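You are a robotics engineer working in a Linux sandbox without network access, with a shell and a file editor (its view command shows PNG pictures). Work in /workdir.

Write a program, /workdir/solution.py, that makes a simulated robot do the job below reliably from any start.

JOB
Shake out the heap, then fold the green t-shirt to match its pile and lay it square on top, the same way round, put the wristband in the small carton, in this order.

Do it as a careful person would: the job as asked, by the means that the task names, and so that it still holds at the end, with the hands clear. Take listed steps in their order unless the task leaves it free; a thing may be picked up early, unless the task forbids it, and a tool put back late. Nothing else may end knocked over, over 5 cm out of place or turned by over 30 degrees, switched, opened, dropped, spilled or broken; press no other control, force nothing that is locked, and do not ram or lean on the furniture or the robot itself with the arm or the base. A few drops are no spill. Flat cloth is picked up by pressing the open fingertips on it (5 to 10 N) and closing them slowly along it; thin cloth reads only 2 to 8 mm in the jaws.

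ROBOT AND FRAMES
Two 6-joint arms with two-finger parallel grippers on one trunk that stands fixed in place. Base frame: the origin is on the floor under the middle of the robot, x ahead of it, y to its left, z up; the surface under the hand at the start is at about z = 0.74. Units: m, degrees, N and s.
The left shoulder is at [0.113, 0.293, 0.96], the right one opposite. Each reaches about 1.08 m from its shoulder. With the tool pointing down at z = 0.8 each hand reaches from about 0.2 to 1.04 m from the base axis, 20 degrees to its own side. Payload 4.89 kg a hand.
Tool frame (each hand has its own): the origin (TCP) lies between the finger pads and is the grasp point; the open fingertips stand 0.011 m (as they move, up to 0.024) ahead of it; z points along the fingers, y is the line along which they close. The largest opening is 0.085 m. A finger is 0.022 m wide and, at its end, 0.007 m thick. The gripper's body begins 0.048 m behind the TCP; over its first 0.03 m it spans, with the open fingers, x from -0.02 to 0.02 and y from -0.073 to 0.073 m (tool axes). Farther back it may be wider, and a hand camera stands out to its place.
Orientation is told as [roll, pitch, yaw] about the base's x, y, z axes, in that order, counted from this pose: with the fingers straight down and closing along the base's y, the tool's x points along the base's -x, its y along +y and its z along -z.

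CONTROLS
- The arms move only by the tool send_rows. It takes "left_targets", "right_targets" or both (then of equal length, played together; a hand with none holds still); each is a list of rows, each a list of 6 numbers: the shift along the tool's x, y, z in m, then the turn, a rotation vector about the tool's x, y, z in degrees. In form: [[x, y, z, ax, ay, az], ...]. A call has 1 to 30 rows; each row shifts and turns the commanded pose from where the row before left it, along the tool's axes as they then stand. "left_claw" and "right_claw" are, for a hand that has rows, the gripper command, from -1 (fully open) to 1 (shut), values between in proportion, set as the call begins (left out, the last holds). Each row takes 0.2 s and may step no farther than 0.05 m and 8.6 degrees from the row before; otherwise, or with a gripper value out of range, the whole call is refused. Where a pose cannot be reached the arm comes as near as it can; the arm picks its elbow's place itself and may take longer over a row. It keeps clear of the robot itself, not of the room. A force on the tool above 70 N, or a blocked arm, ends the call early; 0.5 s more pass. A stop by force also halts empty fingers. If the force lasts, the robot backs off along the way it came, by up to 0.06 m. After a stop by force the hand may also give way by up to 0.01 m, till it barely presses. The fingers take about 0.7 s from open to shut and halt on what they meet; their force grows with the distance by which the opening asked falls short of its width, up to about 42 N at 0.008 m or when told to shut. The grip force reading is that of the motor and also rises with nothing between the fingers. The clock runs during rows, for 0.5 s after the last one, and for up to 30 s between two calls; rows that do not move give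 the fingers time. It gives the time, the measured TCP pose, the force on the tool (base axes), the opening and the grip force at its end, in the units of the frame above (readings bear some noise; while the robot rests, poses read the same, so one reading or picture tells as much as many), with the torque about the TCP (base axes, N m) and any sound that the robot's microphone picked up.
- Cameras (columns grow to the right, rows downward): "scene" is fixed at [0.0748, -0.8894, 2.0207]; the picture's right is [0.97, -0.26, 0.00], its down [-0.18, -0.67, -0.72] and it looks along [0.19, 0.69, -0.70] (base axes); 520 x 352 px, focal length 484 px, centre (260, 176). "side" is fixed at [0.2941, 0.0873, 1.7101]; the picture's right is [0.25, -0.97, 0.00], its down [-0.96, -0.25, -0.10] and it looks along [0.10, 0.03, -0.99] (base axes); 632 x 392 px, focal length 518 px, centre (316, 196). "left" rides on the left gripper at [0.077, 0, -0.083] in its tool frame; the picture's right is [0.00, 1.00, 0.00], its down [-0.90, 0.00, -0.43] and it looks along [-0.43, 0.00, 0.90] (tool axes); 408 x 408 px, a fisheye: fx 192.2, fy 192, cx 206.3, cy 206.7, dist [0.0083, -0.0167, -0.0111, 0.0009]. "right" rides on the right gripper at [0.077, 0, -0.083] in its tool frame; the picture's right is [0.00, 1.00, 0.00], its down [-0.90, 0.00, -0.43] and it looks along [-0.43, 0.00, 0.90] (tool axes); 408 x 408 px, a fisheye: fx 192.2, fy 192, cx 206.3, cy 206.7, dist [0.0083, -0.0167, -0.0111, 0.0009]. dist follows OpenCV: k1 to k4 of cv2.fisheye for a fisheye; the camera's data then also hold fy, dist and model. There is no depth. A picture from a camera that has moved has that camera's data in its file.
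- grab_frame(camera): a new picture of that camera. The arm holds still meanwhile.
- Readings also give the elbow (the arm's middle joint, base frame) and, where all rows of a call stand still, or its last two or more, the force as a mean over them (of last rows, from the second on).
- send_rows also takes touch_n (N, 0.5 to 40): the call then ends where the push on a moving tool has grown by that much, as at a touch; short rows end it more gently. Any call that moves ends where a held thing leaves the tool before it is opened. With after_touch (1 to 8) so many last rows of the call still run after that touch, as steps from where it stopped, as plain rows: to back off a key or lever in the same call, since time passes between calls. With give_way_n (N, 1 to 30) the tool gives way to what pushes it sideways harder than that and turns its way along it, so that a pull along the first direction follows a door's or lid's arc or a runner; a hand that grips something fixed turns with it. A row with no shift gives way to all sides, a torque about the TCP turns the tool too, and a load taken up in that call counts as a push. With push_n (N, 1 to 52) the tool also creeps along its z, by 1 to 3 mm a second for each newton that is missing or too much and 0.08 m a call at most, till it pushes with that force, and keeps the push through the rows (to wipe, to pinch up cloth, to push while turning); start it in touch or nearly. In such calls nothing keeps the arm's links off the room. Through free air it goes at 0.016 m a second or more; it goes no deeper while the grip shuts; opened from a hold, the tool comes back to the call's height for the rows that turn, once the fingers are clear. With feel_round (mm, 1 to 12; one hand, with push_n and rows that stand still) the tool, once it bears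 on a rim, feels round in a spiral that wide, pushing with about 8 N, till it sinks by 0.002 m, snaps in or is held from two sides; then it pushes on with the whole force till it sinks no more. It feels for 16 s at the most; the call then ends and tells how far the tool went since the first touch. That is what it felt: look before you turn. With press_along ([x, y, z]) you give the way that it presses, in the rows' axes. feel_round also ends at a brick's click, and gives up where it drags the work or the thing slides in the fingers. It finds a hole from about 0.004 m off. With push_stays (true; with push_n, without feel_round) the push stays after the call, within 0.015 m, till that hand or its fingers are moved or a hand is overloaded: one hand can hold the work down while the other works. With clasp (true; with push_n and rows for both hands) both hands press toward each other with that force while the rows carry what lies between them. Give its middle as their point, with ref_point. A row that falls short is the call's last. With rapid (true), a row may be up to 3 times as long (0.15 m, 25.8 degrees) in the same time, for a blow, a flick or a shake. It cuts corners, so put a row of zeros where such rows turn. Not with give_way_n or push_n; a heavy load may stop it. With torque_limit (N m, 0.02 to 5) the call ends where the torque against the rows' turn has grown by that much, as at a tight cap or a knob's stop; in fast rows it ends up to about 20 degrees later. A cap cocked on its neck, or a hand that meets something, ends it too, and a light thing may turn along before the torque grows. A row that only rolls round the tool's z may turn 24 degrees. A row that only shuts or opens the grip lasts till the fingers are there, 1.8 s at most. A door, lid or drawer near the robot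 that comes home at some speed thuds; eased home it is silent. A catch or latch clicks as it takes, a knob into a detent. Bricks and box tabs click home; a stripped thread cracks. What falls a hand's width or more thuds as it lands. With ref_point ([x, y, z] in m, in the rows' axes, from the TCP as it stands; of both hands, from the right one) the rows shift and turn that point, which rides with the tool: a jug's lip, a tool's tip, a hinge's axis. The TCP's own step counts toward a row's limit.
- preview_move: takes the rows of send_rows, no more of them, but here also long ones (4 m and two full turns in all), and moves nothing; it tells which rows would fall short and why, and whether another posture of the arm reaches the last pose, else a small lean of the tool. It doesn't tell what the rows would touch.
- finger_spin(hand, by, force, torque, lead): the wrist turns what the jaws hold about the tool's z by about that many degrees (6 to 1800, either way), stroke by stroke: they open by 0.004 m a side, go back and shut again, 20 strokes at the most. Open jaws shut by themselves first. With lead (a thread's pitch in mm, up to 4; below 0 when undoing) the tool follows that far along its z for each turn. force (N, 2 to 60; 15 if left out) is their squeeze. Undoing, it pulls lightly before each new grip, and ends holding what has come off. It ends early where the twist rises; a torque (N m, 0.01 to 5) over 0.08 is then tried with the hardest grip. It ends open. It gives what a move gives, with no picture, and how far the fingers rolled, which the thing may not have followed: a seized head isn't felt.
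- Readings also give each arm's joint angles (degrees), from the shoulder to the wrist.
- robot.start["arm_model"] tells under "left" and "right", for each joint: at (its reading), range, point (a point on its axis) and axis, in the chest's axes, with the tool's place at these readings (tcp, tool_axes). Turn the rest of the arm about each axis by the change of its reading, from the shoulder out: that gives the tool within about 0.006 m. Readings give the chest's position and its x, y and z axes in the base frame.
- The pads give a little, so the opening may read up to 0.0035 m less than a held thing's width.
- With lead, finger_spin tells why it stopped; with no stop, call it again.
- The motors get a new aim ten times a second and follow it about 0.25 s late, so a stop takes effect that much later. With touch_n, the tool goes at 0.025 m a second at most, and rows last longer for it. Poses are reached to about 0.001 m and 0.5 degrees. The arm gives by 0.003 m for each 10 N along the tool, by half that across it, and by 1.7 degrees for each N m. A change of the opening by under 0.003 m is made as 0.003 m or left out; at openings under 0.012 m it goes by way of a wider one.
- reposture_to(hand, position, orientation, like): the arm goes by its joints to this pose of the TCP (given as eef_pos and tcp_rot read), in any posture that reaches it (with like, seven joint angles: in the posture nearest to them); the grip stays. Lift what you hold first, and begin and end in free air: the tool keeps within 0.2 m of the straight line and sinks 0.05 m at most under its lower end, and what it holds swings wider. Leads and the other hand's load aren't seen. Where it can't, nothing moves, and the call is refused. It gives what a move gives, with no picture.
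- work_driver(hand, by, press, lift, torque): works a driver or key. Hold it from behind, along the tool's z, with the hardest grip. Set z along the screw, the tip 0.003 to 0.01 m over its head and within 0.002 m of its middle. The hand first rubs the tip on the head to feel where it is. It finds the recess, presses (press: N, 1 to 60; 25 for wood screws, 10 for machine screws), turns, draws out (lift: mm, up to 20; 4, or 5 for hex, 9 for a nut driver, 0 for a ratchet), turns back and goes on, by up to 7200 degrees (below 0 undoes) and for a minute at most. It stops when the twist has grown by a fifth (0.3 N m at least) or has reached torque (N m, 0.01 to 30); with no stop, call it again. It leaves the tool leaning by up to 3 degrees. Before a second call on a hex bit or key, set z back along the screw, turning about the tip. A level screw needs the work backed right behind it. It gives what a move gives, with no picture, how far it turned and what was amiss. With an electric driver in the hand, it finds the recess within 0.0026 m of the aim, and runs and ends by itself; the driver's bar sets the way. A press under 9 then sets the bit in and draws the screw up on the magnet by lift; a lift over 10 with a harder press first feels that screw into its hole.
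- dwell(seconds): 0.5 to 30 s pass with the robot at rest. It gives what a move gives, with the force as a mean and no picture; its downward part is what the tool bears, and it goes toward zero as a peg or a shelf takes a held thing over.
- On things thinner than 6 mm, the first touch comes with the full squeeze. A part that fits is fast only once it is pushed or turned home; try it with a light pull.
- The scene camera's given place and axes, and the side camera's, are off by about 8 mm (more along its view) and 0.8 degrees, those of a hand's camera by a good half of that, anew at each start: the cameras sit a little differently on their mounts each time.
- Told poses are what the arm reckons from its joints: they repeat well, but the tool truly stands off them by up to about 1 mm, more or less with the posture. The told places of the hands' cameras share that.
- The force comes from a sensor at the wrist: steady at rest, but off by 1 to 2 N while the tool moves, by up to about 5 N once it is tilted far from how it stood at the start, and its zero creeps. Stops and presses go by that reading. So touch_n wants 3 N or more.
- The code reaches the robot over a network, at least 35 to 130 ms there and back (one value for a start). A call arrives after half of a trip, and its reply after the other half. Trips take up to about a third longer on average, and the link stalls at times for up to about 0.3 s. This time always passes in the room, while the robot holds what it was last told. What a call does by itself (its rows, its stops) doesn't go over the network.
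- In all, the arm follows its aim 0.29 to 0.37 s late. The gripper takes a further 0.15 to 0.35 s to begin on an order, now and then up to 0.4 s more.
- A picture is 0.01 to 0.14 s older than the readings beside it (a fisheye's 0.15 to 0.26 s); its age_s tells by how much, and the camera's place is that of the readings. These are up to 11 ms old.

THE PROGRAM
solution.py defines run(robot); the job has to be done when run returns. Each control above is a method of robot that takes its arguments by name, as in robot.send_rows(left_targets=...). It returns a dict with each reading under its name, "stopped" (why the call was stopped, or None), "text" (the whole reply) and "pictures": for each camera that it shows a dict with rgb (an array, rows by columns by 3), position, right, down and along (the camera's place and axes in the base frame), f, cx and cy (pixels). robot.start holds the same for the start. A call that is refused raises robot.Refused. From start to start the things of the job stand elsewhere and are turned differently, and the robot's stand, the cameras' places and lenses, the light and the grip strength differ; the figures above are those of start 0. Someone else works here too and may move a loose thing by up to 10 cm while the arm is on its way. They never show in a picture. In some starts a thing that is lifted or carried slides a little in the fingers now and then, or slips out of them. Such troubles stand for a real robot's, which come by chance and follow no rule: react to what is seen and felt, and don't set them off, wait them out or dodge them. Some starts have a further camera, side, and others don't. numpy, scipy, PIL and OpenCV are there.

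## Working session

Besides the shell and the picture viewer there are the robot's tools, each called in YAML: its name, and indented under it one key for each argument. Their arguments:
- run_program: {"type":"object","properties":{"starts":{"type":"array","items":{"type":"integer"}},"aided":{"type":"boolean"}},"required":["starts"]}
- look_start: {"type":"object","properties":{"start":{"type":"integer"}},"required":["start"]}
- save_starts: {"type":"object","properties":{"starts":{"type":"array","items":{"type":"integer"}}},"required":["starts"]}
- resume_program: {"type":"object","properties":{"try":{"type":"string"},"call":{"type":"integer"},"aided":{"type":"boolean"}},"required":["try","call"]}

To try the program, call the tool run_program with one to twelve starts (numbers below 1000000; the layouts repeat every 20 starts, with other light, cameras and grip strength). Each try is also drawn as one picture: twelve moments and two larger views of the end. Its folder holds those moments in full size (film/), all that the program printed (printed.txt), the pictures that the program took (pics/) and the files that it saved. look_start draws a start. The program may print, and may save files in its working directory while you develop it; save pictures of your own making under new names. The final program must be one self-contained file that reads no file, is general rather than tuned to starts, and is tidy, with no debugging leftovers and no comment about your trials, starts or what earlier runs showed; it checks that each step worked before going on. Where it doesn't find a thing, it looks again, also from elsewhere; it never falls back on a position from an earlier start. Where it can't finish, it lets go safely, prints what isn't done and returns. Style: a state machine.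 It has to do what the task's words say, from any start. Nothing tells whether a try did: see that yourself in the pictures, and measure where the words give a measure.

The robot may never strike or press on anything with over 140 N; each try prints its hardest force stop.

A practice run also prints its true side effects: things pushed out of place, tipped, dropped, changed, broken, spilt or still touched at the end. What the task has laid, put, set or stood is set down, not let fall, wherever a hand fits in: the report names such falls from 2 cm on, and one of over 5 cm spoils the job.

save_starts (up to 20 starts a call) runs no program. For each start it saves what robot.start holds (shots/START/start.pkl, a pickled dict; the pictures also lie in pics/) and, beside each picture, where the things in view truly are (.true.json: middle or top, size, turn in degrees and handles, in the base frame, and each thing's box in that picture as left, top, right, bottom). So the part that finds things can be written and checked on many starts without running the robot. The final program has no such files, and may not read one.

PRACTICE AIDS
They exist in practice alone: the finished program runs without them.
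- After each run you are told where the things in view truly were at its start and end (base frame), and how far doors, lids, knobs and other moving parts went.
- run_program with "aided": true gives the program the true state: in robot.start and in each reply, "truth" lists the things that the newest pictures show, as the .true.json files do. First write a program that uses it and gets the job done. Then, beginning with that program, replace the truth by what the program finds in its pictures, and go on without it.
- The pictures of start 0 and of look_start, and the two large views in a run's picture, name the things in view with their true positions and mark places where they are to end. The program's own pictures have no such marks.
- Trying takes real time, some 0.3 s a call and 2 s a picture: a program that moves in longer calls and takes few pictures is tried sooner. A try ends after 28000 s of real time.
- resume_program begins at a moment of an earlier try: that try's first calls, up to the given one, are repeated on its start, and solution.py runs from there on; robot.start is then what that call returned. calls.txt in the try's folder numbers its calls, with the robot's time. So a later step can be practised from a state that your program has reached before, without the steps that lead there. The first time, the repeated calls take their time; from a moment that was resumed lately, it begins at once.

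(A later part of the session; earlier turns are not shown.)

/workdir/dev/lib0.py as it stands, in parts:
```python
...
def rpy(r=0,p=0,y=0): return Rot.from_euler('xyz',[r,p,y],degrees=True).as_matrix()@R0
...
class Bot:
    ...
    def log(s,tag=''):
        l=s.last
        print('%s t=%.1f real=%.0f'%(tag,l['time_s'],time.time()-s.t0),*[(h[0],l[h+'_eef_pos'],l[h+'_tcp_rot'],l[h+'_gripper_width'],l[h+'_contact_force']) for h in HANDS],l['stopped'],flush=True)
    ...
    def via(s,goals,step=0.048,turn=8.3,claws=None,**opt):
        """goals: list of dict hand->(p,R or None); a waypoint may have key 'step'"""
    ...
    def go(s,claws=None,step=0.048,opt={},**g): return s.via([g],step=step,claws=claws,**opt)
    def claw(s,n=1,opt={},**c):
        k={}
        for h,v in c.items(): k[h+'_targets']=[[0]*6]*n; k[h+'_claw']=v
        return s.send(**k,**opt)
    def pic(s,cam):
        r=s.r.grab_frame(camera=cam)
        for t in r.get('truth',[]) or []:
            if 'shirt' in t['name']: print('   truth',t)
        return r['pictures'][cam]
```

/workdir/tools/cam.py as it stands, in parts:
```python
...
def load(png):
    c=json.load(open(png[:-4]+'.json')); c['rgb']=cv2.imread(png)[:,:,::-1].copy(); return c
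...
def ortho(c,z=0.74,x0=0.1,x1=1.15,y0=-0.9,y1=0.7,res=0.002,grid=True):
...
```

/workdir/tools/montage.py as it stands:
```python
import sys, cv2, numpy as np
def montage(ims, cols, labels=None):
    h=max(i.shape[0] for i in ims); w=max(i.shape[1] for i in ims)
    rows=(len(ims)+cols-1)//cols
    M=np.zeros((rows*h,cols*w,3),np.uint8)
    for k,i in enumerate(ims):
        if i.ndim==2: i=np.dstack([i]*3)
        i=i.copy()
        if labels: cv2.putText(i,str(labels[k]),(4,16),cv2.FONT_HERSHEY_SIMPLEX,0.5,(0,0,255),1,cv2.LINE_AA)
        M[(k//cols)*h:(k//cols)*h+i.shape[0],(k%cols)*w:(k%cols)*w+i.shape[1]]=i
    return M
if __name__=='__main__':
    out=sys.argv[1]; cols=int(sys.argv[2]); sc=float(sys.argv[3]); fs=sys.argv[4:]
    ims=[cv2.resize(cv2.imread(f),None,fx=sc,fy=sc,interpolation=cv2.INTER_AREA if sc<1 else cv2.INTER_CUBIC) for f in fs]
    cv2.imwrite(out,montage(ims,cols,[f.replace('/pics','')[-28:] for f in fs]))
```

```bash
cd /workdir; ls runs/002_start0 runs/002_start0/*/; cut -c1-400 runs/002_start0/printed.txt | head -70; cut -c1-300 runs/002_start0/calls.txt
```

```text
runs/002_start0:
calls.txt
film
film.png
pics
printed.txt
solution.py

runs/002_start0/film/:
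00_0s.png
01_0s.png
02_6s.png
03_6s.png
04_13s.png
05_13s.png
06_13s.png
07_13s.png
08_19s.png
09_19s.png
10_19s.png
11_19s.png

runs/002_start0/pics/:
000_left.json
000_left.png
000_right.json
000_right.png
000_scene.json
000_scene.png
000_side.json
000_side.png
002_right.json
002_right.png
003_left.json
003_left.png
010_left.json
010_left.png
011_right.json
011_right.png
012_scene.json
012_scene.png
013_side.json
013_side.png
look t=1.8 real=1 ('l', [0.3939, 0.3206, 1.1369], [-0.1, -28.2, 0.2], 0.0851, [-1.6, 2.2, 1.6]) ('r', [0.478, -0.2672, 0.9866], [0.2, 8.0, 0.0], 0.0851, [0.0, -0.6, 0.5]) stopped in row 7 (left hand): the arm was blocked (forearm on something outside); the commanded pose is now the measured one
time_s: 1.8
left_eef_pos: [0.3939, 0.3206, 1.1369]
left_tcp_rot: [-0.1, -28.2, 0.2]
left_contact_force: [-1.6, 2.2, 1.6]
left_wrist_torque: [-0.25, -0.02, -0.12]
left_gripper_width: 0.0851
left_gripper_force: 0.0
left_joint angles: [-9.2, -41.1, 0.0, 127.7, 114.5, 85.8, -7.9]
left_elbow: [-0.2152, 0.3682, 1.2798]
right_eef_pos: [0.478, -0.2672, 0.9866]
right_tcp_rot: [0.2, 8.0, 0.0]
right_contact_force: [0.0, -0.6, 0.5]
right_wrist_torque: [0.12, -0.01, -0.05]
right_gripper_width: 0.0851
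right_gripper_force: 0.0
right_joint angles: [2.2, -0.8, 0.0, 112.5, 103.7, 89.4, 2.2]
right_elbow: [0.0528, -0.413, 1.385]
left joints allow a turn about the tool's z of: [160.0, -180.0]
right joints allow a turn about the tool's z of: [170.0, -170.0]
the left forearm leant on something, up to 49 N
chest position: [0.0002, 0.0004, 0.96]
chest axes: [[1.0, -0.0007, -0.0003], [0.0007, 1.0, -0.0006], [0.0003, 0.0006, 1.0]]
stops so far: 1
stopped in row 7 (left hand): the arm was blocked (forearm on something outside); the commanded pose is now the measured one
['stopped', 'text', 'time_s', 'left_eef_pos', 'left_tcp_rot', 'left_contact_force', 'left_wrist_torque', 'left_gripper_width', 'left_gripper_force', 'left_joint angles', 'left_elbow', 'right_eef_pos', 'right_tcp_rot', 'right_contact_force', 'right_wrist_torque', 'right_gripper_width', 'right_gripper_force', 'right_joint angles', 'right_elbow', "left joints allow a turn about the tool's z of", "rig
   truth {'name': 'green t-shirt', 'centre': [0.455, -0.018, 0.777], 'corners': [[0.358, -0.019, 0.806], [0.477, -0.143, 0.75], [0.562, -0.016, 0.743], [0.435, 0.081, 0.754]], 'top_z': 0.859, 'own_corners': [[0.443, 0.05, 0.742], [0.473, 0.005, 0.742], [0.465, -0.129, 0.741], [0.392, -0.004, 0.745]], 'lies_open': 0.16, 'neck': [0.448, -0.052, 0.797]}
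   truth {'name': 'folded green t-shirt', 'centre': [0.445, -0.455, 0.771], 'size': [0.215, 0.244, 0.021], 'yaw': -98.0, 'tilt': 0, 'foot_top_z': [0.761, 0.781]}
   truth {'name': 'folded green t-shirt', 'centre': [0.455, -0.459, 0.75], 'size': [0.215, 0.244, 0.021], 'yaw': -101.0, 'tilt': 0, 'foot_top_z': [0.738, 0.762]}
 t=1.8 real=2 ('l', [0.3939, 0.3206, 1.1369], [-0.1, -28.2, 0.2], 0.0851, [-1.6, 2.2, 1.6]) ('r', [0.478, -0.2672, 0.9866], [0.2, 8.0, 0.0], 0.0851, [0.0, -0.6, 0.5]) stopped in row 7 (left hand): the arm was blocked (forearm on something outside); the commanded pose is now the measured one
   truth {'name': 'green t-shirt', 'centre': [0.455, -0.018, 0.777], 'corners': [[0.358, -0.019, 0.806], [0.477, -0.143, 0.75], [0.562, -0.016, 0.743], [0.435, 0.081, 0.754]], 'top_z': 0.859, 'own_corners': [[0.443, 0.05, 0.742], [0.473, 0.005, 0.742], [0.465, -0.129, 0.741], [0.392, -0.004, 0.745]], 'lies_open': 0.16, 'neck': [0.448, -0.052, 0.797]}
   truth {'name': 'folded green t-shirt', 'centre': [0.445, -0.455, 0.771], 'size': [0.215, 0.244, 0.021], 'yaw': -98.0, 'tilt': 0, 'foot_top_z': [0.761, 0.781]}
   truth {'name': 'folded green t-shirt', 'centre': [0.455, -0.459, 0.75], 'size': [0.215, 0.244, 0.021], 'yaw': -101.0, 'tilt': 0, 'foot_top_z': [0.738, 0.762]}
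 t=1.8 real=2 ('l', [0.3939, 0.3206, 1.1369], [-0.1, -28.2, 0.2], 0.0851, [-1.6, 2.2, 1.6]) ('r', [0.478, -0.2672, 0.9866], [0.2, 8.0, 0.0], 0.0851, [0.0, -0.6, 0.5]) stopped in row 7 (left hand): the arm was blocked (forearm on something outside); the commanded pose is now the measured one
over t=4.1 real=3 ('l', [0.4213, 0.3334, 1.1189], [-29.2, -12.1, 2.8], 0.0851, [-0.5, -0.3, 2.9]) ('r', [0.4629, -0.1236, 0.9773], [0.1, 3.6, 0.0], 0.0851, [1.0, -0.4, -0.1]) stopped in row 6 (left hand): the arm was blocked; the commanded pose is now the measured one
down t=5.8 real=8 ('l', [0.4217, 0.3333, 1.118], [-29.2, -12.0, 2.7], 0.0851, [0.1, 1.4, 0.3]) ('r', [0.4504, -0.0202, 0.79], [-0.1, 3.7, 0.0], 0.0851, [0.2, -0.6, 1.5]) None
shut t=8.7 real=32 ('l', [0.4217, 0.3332, 1.1181], [-29.2, -12.0, 2.7], 0.0851, [0.2, 1.6, 0.8]) ('r', [0.4502, -0.0206, 0.79], [0.0, 3.7, -0.1], 0.0143, [-0.4, -1.5, 2.7]) None
up t=12.8 real=79 ('l', [0.4217, 0.3333, 1.1181], [-29.2, -12.0, 2.7], 0.0851, [0.3, 1.4, 0.5]) ('r', [0.4506, -0.0487, 1.3504], [0.0, 3.8, -0.1], 0.0143, [0.6, -1.0, -1.5]) None
   truth {'name': 'green t-shirt', 'centre': [0.448, -0.048, 1.269], 'corners': [[0.356, -0.058, 1.323], [0.401, -0.123, 1.305], [0.523, -0.077, 1.119], [0.49, 0.02, 1.209]], 'top_z': 1.387, 'own_corners': [[0.407, -0.057, 1.081], [0.454, -0.051, 1.123], [0.446, -0.092, 1.247], [0.408, -0.057, 1.253]], 'lies_open': 0.11, 'neck': [0.45, -0.054, 1.356]}
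   truth {'name': 'green t-shirt', 'centre': [0.448, -0.048, 1.269], 'corners': [[0.37, -0.022, 1.313], [0.4, -0.123, 1.305], [0.52, -0.088, 1.125], [0.491, 0.019, 1.209]], 'top_z': 1.387, 'own_corners': [[0.408, -0.058, 1.081], [0.455, -0.052, 1.123], [0.446, -0.092, 1.247], [0.408, -0.057, 1.253]], 'lies_open': 0.11, 'neck': [0.45, -0.054, 1.356]}
   truth {'name': 'green t-shirt', 'centre': [0.448, -0.048, 1.269], 'corners': [[0.37, -0.022, 1.313], [0.401, -0.123, 1.305], [0.52, -0.09, 1.125], [0.491, 0.018, 1.209]], 'top_z': 1.387, 'own_corners': [[0.407, -0.058, 1.081], [0.456, -0.053, 1.124], [0.446, -0.092, 1.247], [0.408, -0.058, 1.253]], 'lies_open': 0.11, 'neck': [0.45, -0.054, 1.356]}
   truth {'name': 'green t-shirt', 'centre': [0.448, -0.048, 1.269], 'corners': [[0.37, -0.022, 1.313], [0.4, -0.123, 1.305], [0.519, -0.091, 1.125], [0.491, 0.018, 1.208]], 'top_z': 1.387, 'own_corners': [[0.406, -0.059, 1.081], [0.455, -0.054, 1.124], [0.446, -0.092, 1.247], [0.408, -0.058, 1.253]], 'lies_open': 0.11, 'neck': [0.45, -0.054, 1.356]}
 t=12.8 real=86 ('l', [0.4217, 0.3333, 1.1181], [-29.2, -12.0, 2.7], 0.0851, [0.3, 1.4, 0.5]) ('r', [0.4506, -0.0487, 1.3504], [0.0, 3.8, -0.1], 0.0143, [0.6, -1.0, -1.5]) None
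dwell t=18.8 real=141 ('l', [0.4217, 0.3333, 1.1181], [-29.2, -12.0, 2.7], 0.0851, [0.2, 1.5, 0.3]) ('r', [0.4506, -0.0487, 1.3504], [0.0, 3.8, -0.1], 0.0143, [0.7, -1.0, -1.3]) None
time_s: 18.8
left_eef_pos: [0.4217, 0.3333, 1.1181]
left_tcp_rot: [-29.2, -12.0, 2.7]
left_contact_force: [0.2, 1.5, 0.3]
left_mean force: [0.24, 1.5, 0.45]
left_wrist_torque: [-0.17, -0.01, -0.08]
left_gripper_width: 0.0851
left_gripper_force: 0.0
left_joint angles: [-30.9, -29.4, 0.0, 119.1, 85.0, 58.9, -32.6]
left_elbow: [-0.115, 0.3069, 1.3298]
right_eef_pos: [0.4506, -0.0487, 1.3504]
right_tcp_rot: [0.0, 3.8, -0.1]
right_contact_force: [0.7, -1.0, -1.3]
right_mean force: [0.76, -0.88, -1.26]
right_wrist_torque: [0.11, 0.12, -0.04]
right_gripper_width: 0.0143
right_gripper_force: 41.8
right_joint angles: [28.5, 15.9, 0.0, 38.4, 51.0, 88.2, 28.5]
right_elbow: [0.1588, -0.3581, 1.369]
the left forearm leant on something, up to 29 N
chest position: [0.0004, -0.0011, 0.9601]
chest axes: [[1.0, 0.0, -0.0005], [0.0, 1.0, 0.001], [0.0005, -0.001, 1.0]]
hardest press of base, trunk or arm so far: 110 N
stops so far: 2
1 1.8 s send_rows
2 1.9 s grab_frame
3 2.0 s grab_frame
4 4.1 s send_rows
5 5.8 s send_rows
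6 8.7 s send_rows
7 12.8 s send_rows
8 12.9 s grab_frame
9 13.0 s grab_frame
10 13.1 s grab_frame
11 13.2 s grab_frame
12 18.8 s dwell
```

View /workdir/runs/002_start0/film.png

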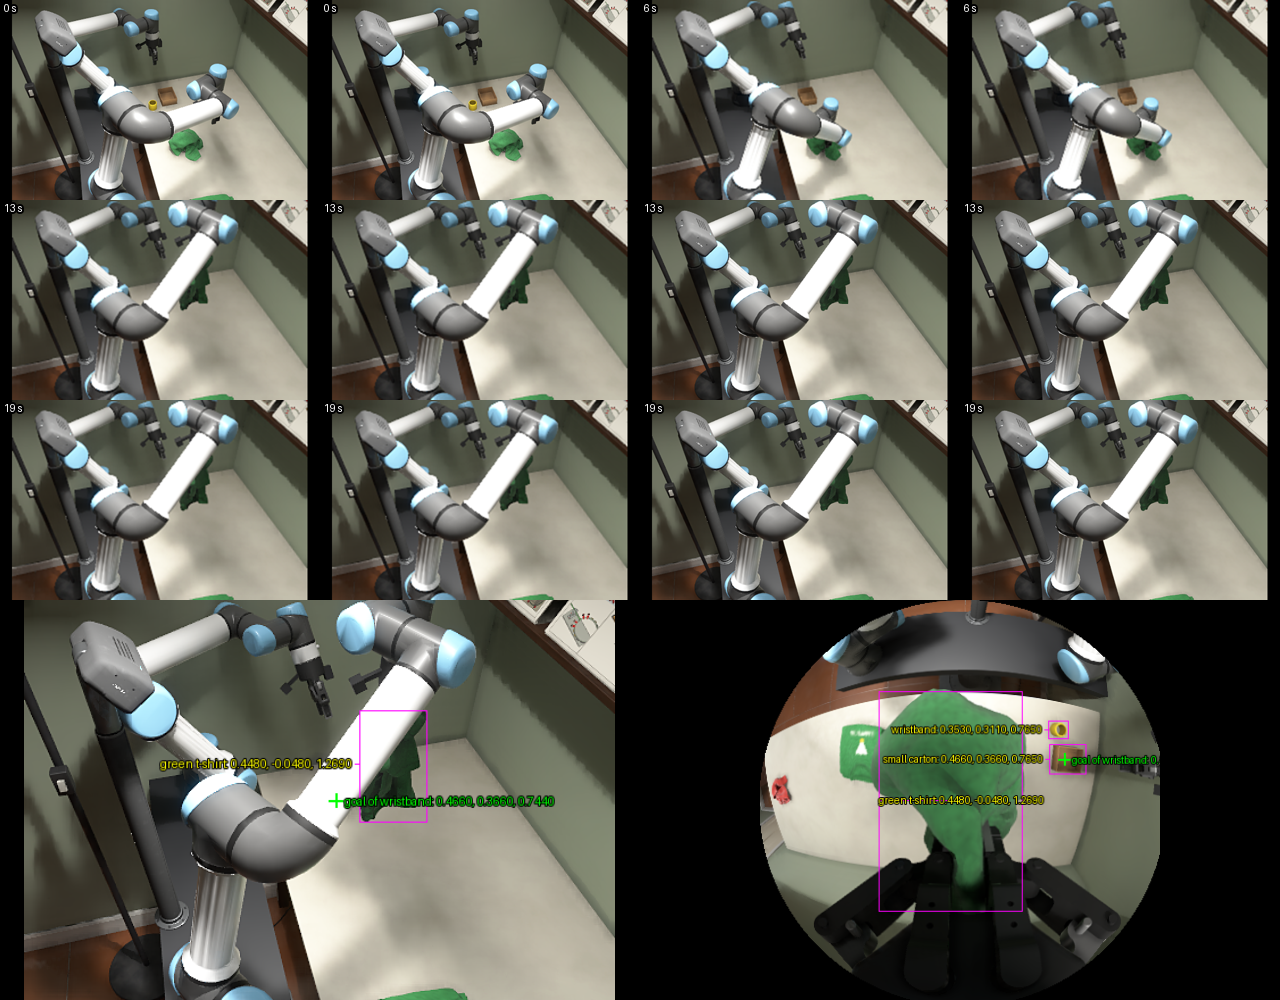

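```bash
cd /workdir; which gcc cc g++ clang tcc rustc go as ld; python3 -V; python3 -c "
import pkgutil; print([m.name for m in pkgutil.iter_modules() if 'site' in str(m.module_finder) or 'dist' in str(m.module_finder)])"; lscpu | grep -E 'Model name|Flags' | cut -c1-600
python3 tools/montage.py tmp/a.png 3 1.3 runs/002_start0/pics/002_right.png runs/002_start0/pics/003_left.png runs/002_start0/pics/010_left.png runs/002_start0/pics/011_right.png runs/002_start0/pics/012_scene.png  runs/002_start0/pics/013_side.png
```

```text
Python 3.13.15
['OpenGL', 'PIL', 'absl', 'etils', 'fsspec', 'glfw', 'importlib_resources', 'mujoco', 'numpy', 'scipy', 'typing_extensions', 'zipp']which: no gcc in (/usr/local/sbin:/usr/local/bin:/usr/sbin:/usr/bin:/sbin:/bin)
which: no cc in (/usr/local/sbin:/usr/local/bin:/usr/sbin:/usr/bin:/sbin:/bin)
which: no g++ in (/usr/local/sbin:/usr/local/bin:/usr/sbin:/usr/bin:/sbin:/bin)
which: no clang in (/usr/local/sbin:/usr/local/bin:/usr/sbin:/usr/bin:/sbin:/bin)
which: no tcc in (/usr/local/sbin:/usr/local/bin:/usr/sbin:/usr/bin:/sbin:/bin)
which: no rustc in (/usr/local/sbin:/usr/local/bin:/usr/sbin:/usr/bin:/sbin:/bin)
which: no go in (/usr/local/sbin:/usr/local/bin:/usr/sbin:/usr/bin:/sbin:/bin)
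which: no as in (/usr/local/sbin:/usr/local/bin:/usr/sbin:/usr/bin:/sbin:/bin)
which: no ld in (/usr/local/sbin:/usr/local/bin:/usr/sbin:/usr/bin:/sbin:/bin)
bash: lscpu: command not found
```

View /workdir/tmp/a.png

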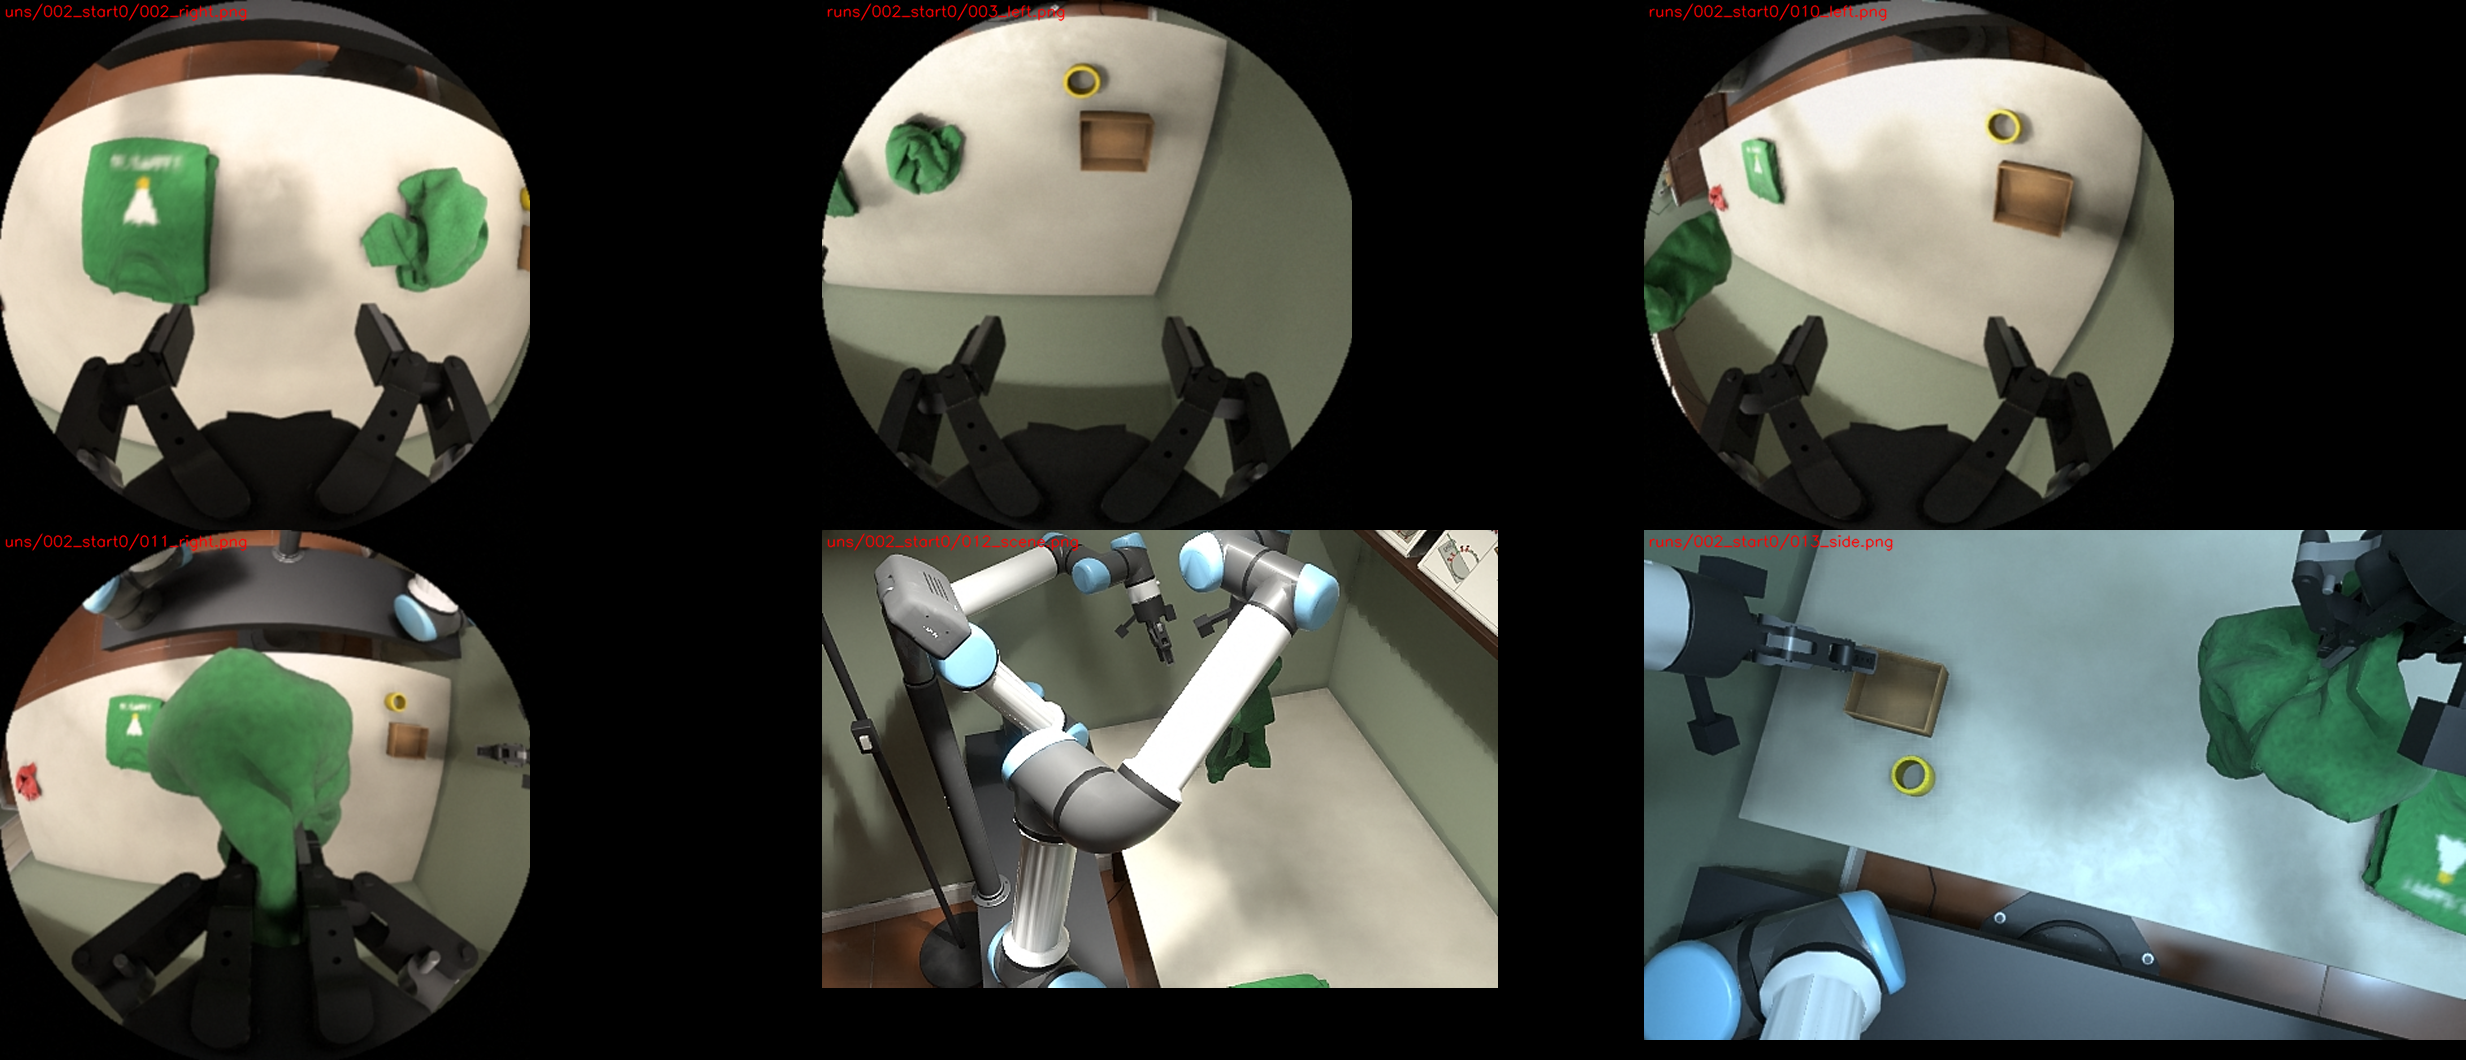

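View /workdir/tmp/a.png

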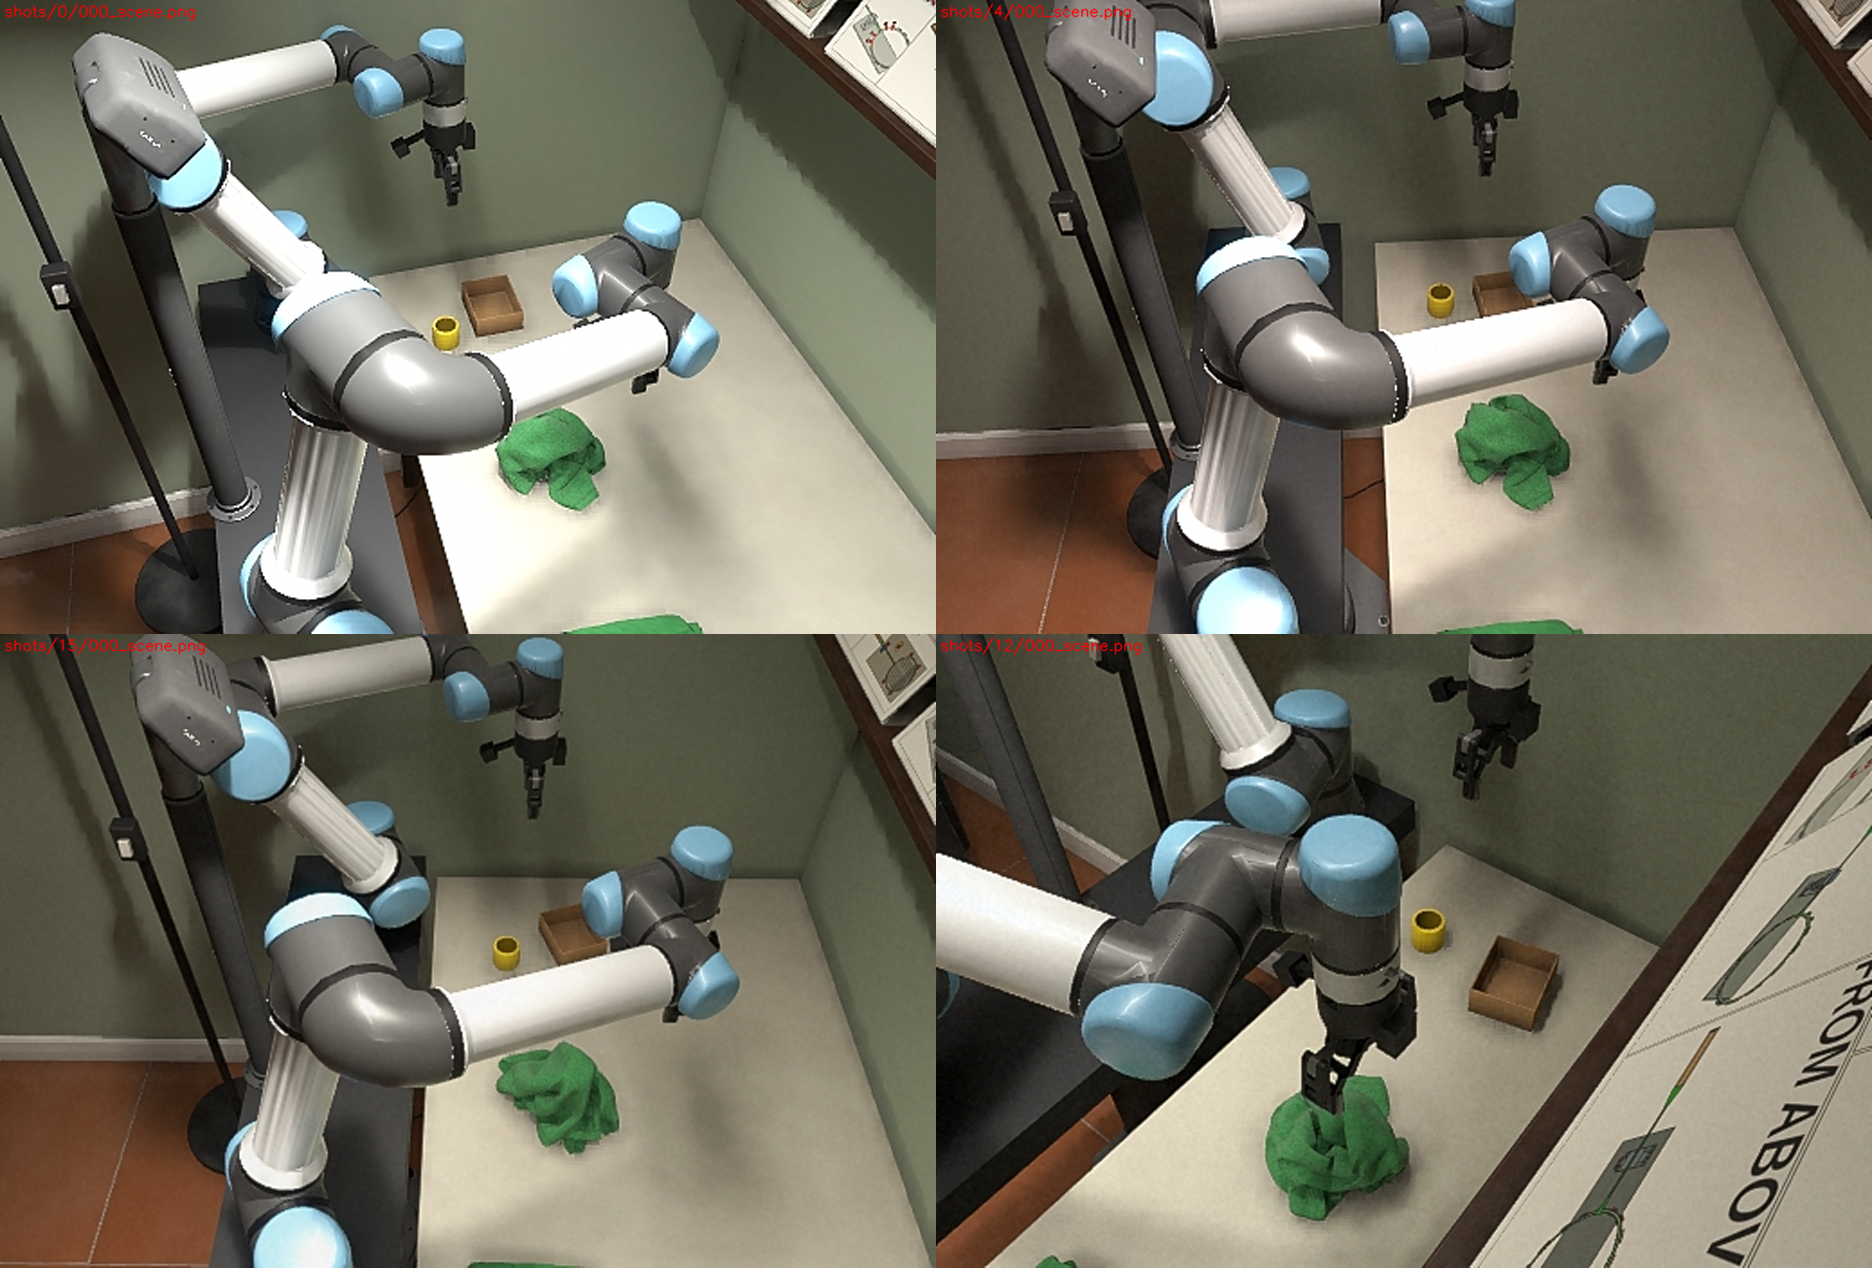

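```bash
cd /workdir; cat >> tools/cam.py <<'E'
def ray(c,u,v):
    if c.get('model')=='fisheye':
        a=(u-c['cx'])/c['f']; b=(v-c['cy'])/c['fy']; td=np.hypot(a,b)+1e-12; k=c['dist']; t=td
        for _ in range(8):
            t2=t*t; t=td/(1+t2*(k[0]+t2*(k[1]+t2*(k[2]+t2*k[3]))))
        d=np.array([np.sin(t)*a/td,np.sin(t)*b/td,np.cos(t)])
    else: d=np.array([(u-c['cx'])/c['f'],(v-c['cy'])/c['f'],1.])
    d=d[0]*np.array(c['right'])+d[1]*np.array(c['down'])+d[2]*np.array(c['along'])
    return d/np.linalg.norm(d)
def hit(c,u,v,axis=2,val=0.74):
    d=ray(c,u,v); p=np.array(c['position']); return p+d*(val-p[axis])/d[axis]
E
python3 - <<'E'
import sys; sys.path.insert(0,'tools')
from cam import *
c0=load('shots/0/pics/000_scene.png'); c12=load('shots/12/pics/000_scene.png'); c4=load('shots/4/pics/000_scene.png')
print('lamp foot',hit(c0,192/1.8,574/1.8,2,0.03))
print('lamp switch',hit(c0,57/1.8,285/1.8,1,0.40))
print('corner',hit(c0,702/1.8,218/1.8))
# shelf front edge as a line along y: intersect planes
def xz(c,u,v):
    d=ray(c,u,v); return np.array(c['position'])[[0,2]],d[[0,2]]
a,da=xz(c0,724/1.8,1/1.8); b,db=xz(c12,(1423-936)/1.8,(1266-634)/1.8)
t=np.linalg.solve(np.c_[da,-db],b-a); print('shelf',a+da*t[0])
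print(hit(c4,(1640-936)/1.8,1/1.8,0,0.84))
E
cat > tools/tab.py <<'E'
import sys; sys.path.insert(0,'tools')
from cam import *
from montage import montage
ims=[]
for s in range(20):
    a=ortho(load(f'shots/{s}/pics/000_left.png'),res=0.004); b=ortho(load(f'shots/{s}/pics/000_right.png'),res=0.004)
    a[:,125:]=b[:,125:]; ims.append(a)
cv2.imwrite('tmp/o.png',montage(ims,4,list(range(20))))
E
python3 tools/tab.py
```

```text
lamp foot [-0.30644462  0.37231461  0.03      ]
lamp switch [-0.33069049  0.4         0.99076009]
corner [1.04382044 0.5666465  0.74      ]
shelf [0.80340744 1.4260529 ]
[0.84       0.81410581 1.17826341]
```

View /workdir/tmp/o.png

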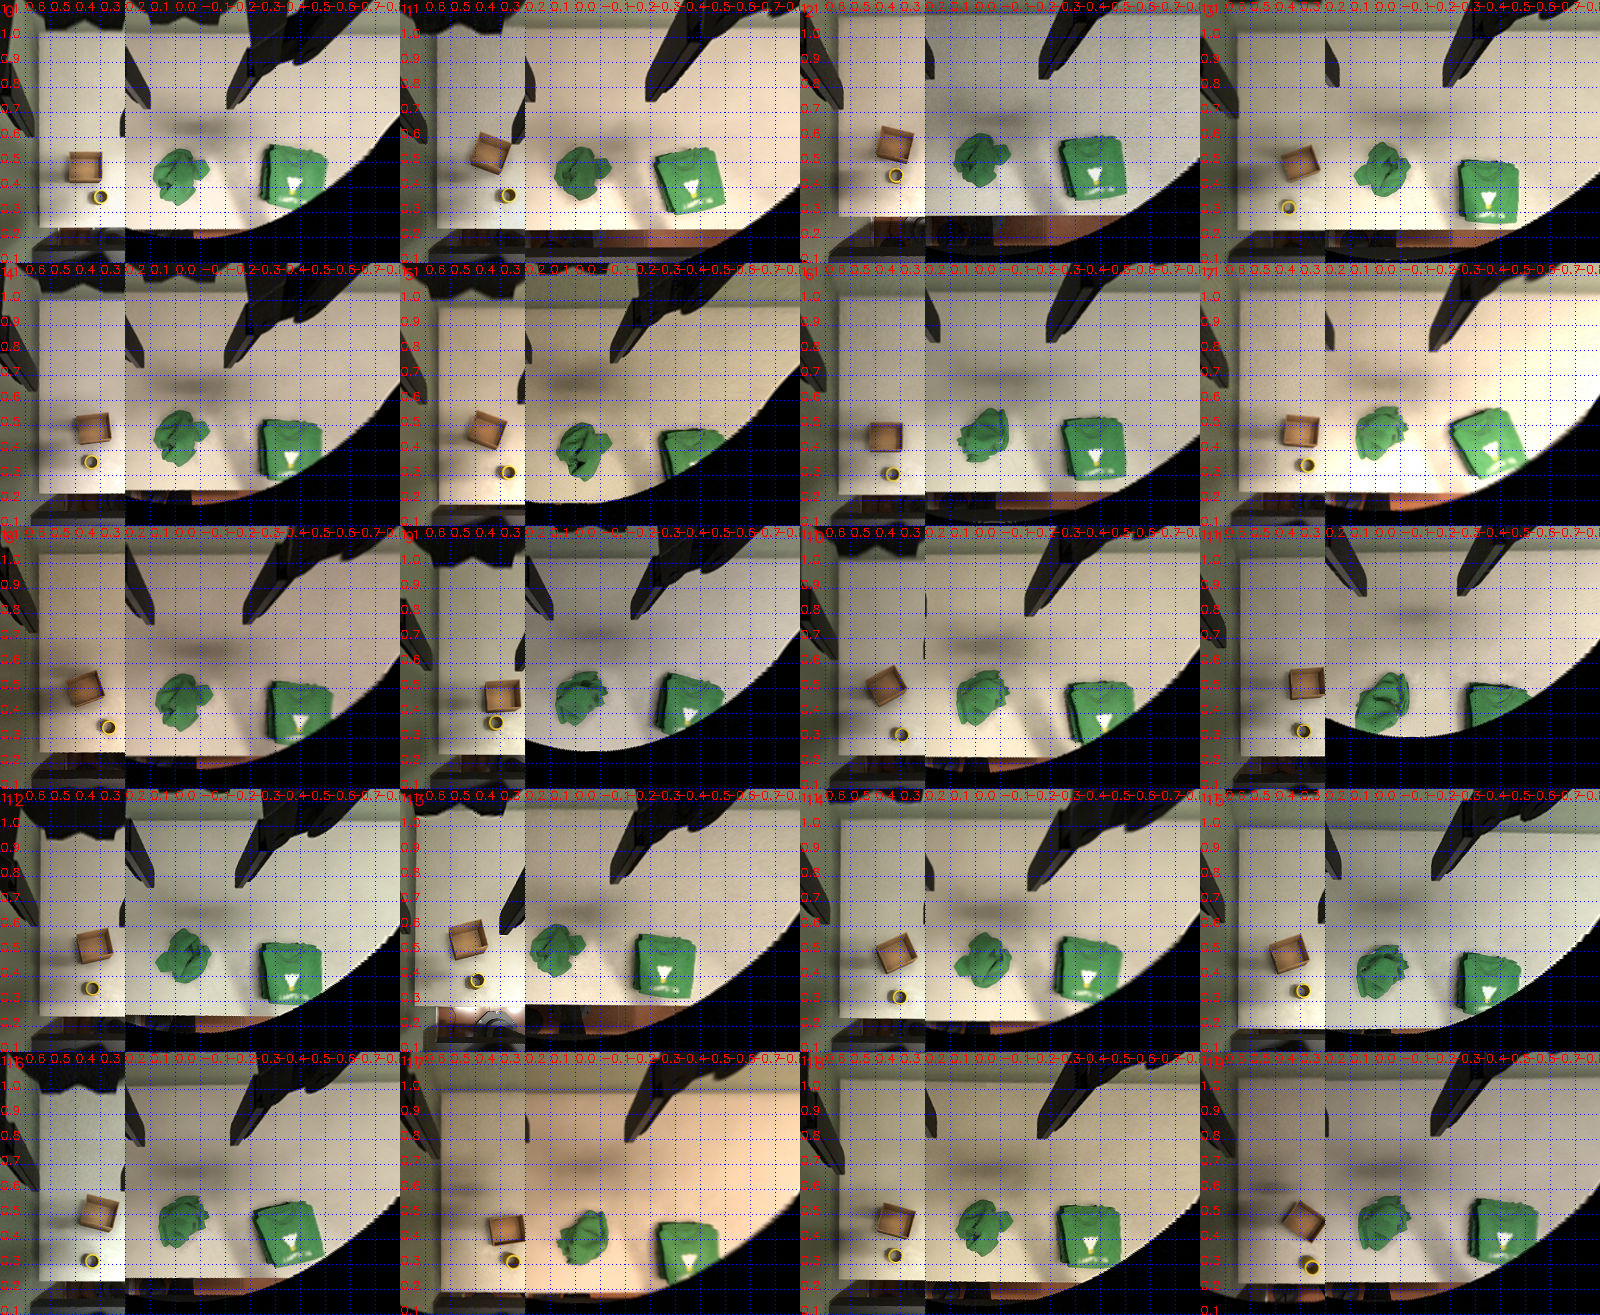

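```bash
cd /workdir; cat > dev/e2.py <<'E'
def claw_for(w): return float(np.clip(1-2*w/0.085,-1,1))
def shirt(res):
    for t in res.get('truth',[]):
        if t['name']=='green t-shirt': return t
def run(robot):
    b=Bot(robot); T=shirt(robot.start)
    c=np.array(T['centre']); oc=np.array(T['own_corners']); print(T)
    # table height, for several openings
    b.go(right=([0.7,-0.25,0.775],rpy()),left=([0.5,0.3,1.1],rpy())); b.log('above')
    for w in (0.085,0.06,0.04,0.02,0.0):
        b.claw(right=claw_for(w))
        b.go(right=([0.7,-0.25,0.74],rpy()),step=0.004,opt=dict(touch_n=4)); b.log('touch %.3f'%w)
        b.go(right=([0.7,-0.25,0.775],rpy()))
    k=np.argmax(np.linalg.norm(oc[:,:2]-c[:2],axis=1)); p=oc[k]; d=(c-p)[:2]; d/=np.linalg.norm(d)
    g=p[:2]+0.012*d
    yaw=(np.degrees(np.arctan2(d[1],d[0]))-90+90)%180-90
    print('corner',k,p,yaw)
    R=rpy(0,0,yaw)
    b.via([dict(right=([0.7,-0.25,0.92],None)),dict(right=([*g,0.92],R))],claws=dict(right=claw_for(0.045))); b.log('over')
    b.via([dict(right=([*g,0.78],R)),dict(right=([*g,0.762],R),step=0.01)]); b.log('down')
    b.pic('right')
    b.claw(right=1); b.log('shut')
    b.via([dict(right=([*g,0.9],R)),dict(right=([0.55,-0.1,1.36],rpy()))]); b.log('up')
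    b.pic('left'); b.pic('scene')
    z=1.36
    b.via([dict(right=([0.55,-0.1,z-0.12],None),n=1),dict(n=1),dict(right=([0.55,-0.1,z],None),n=1),dict(n=1)]*2,step=0.14,rapid=True); b.log('shake')
    b.pic('left')
    b.via([dict(right=([0.62,0.15,1.3],None)),dict(right=([0.70,-0.42,0.80],None))]); b.log('laid')
    b.go(left=([0.55,0.15,1.1],rpy())); b.log()
    b.pic('left'); b.pic('side')
E
cat dev/lib0.py dev/e2.py > solution.py
```

```text
(no output)
```

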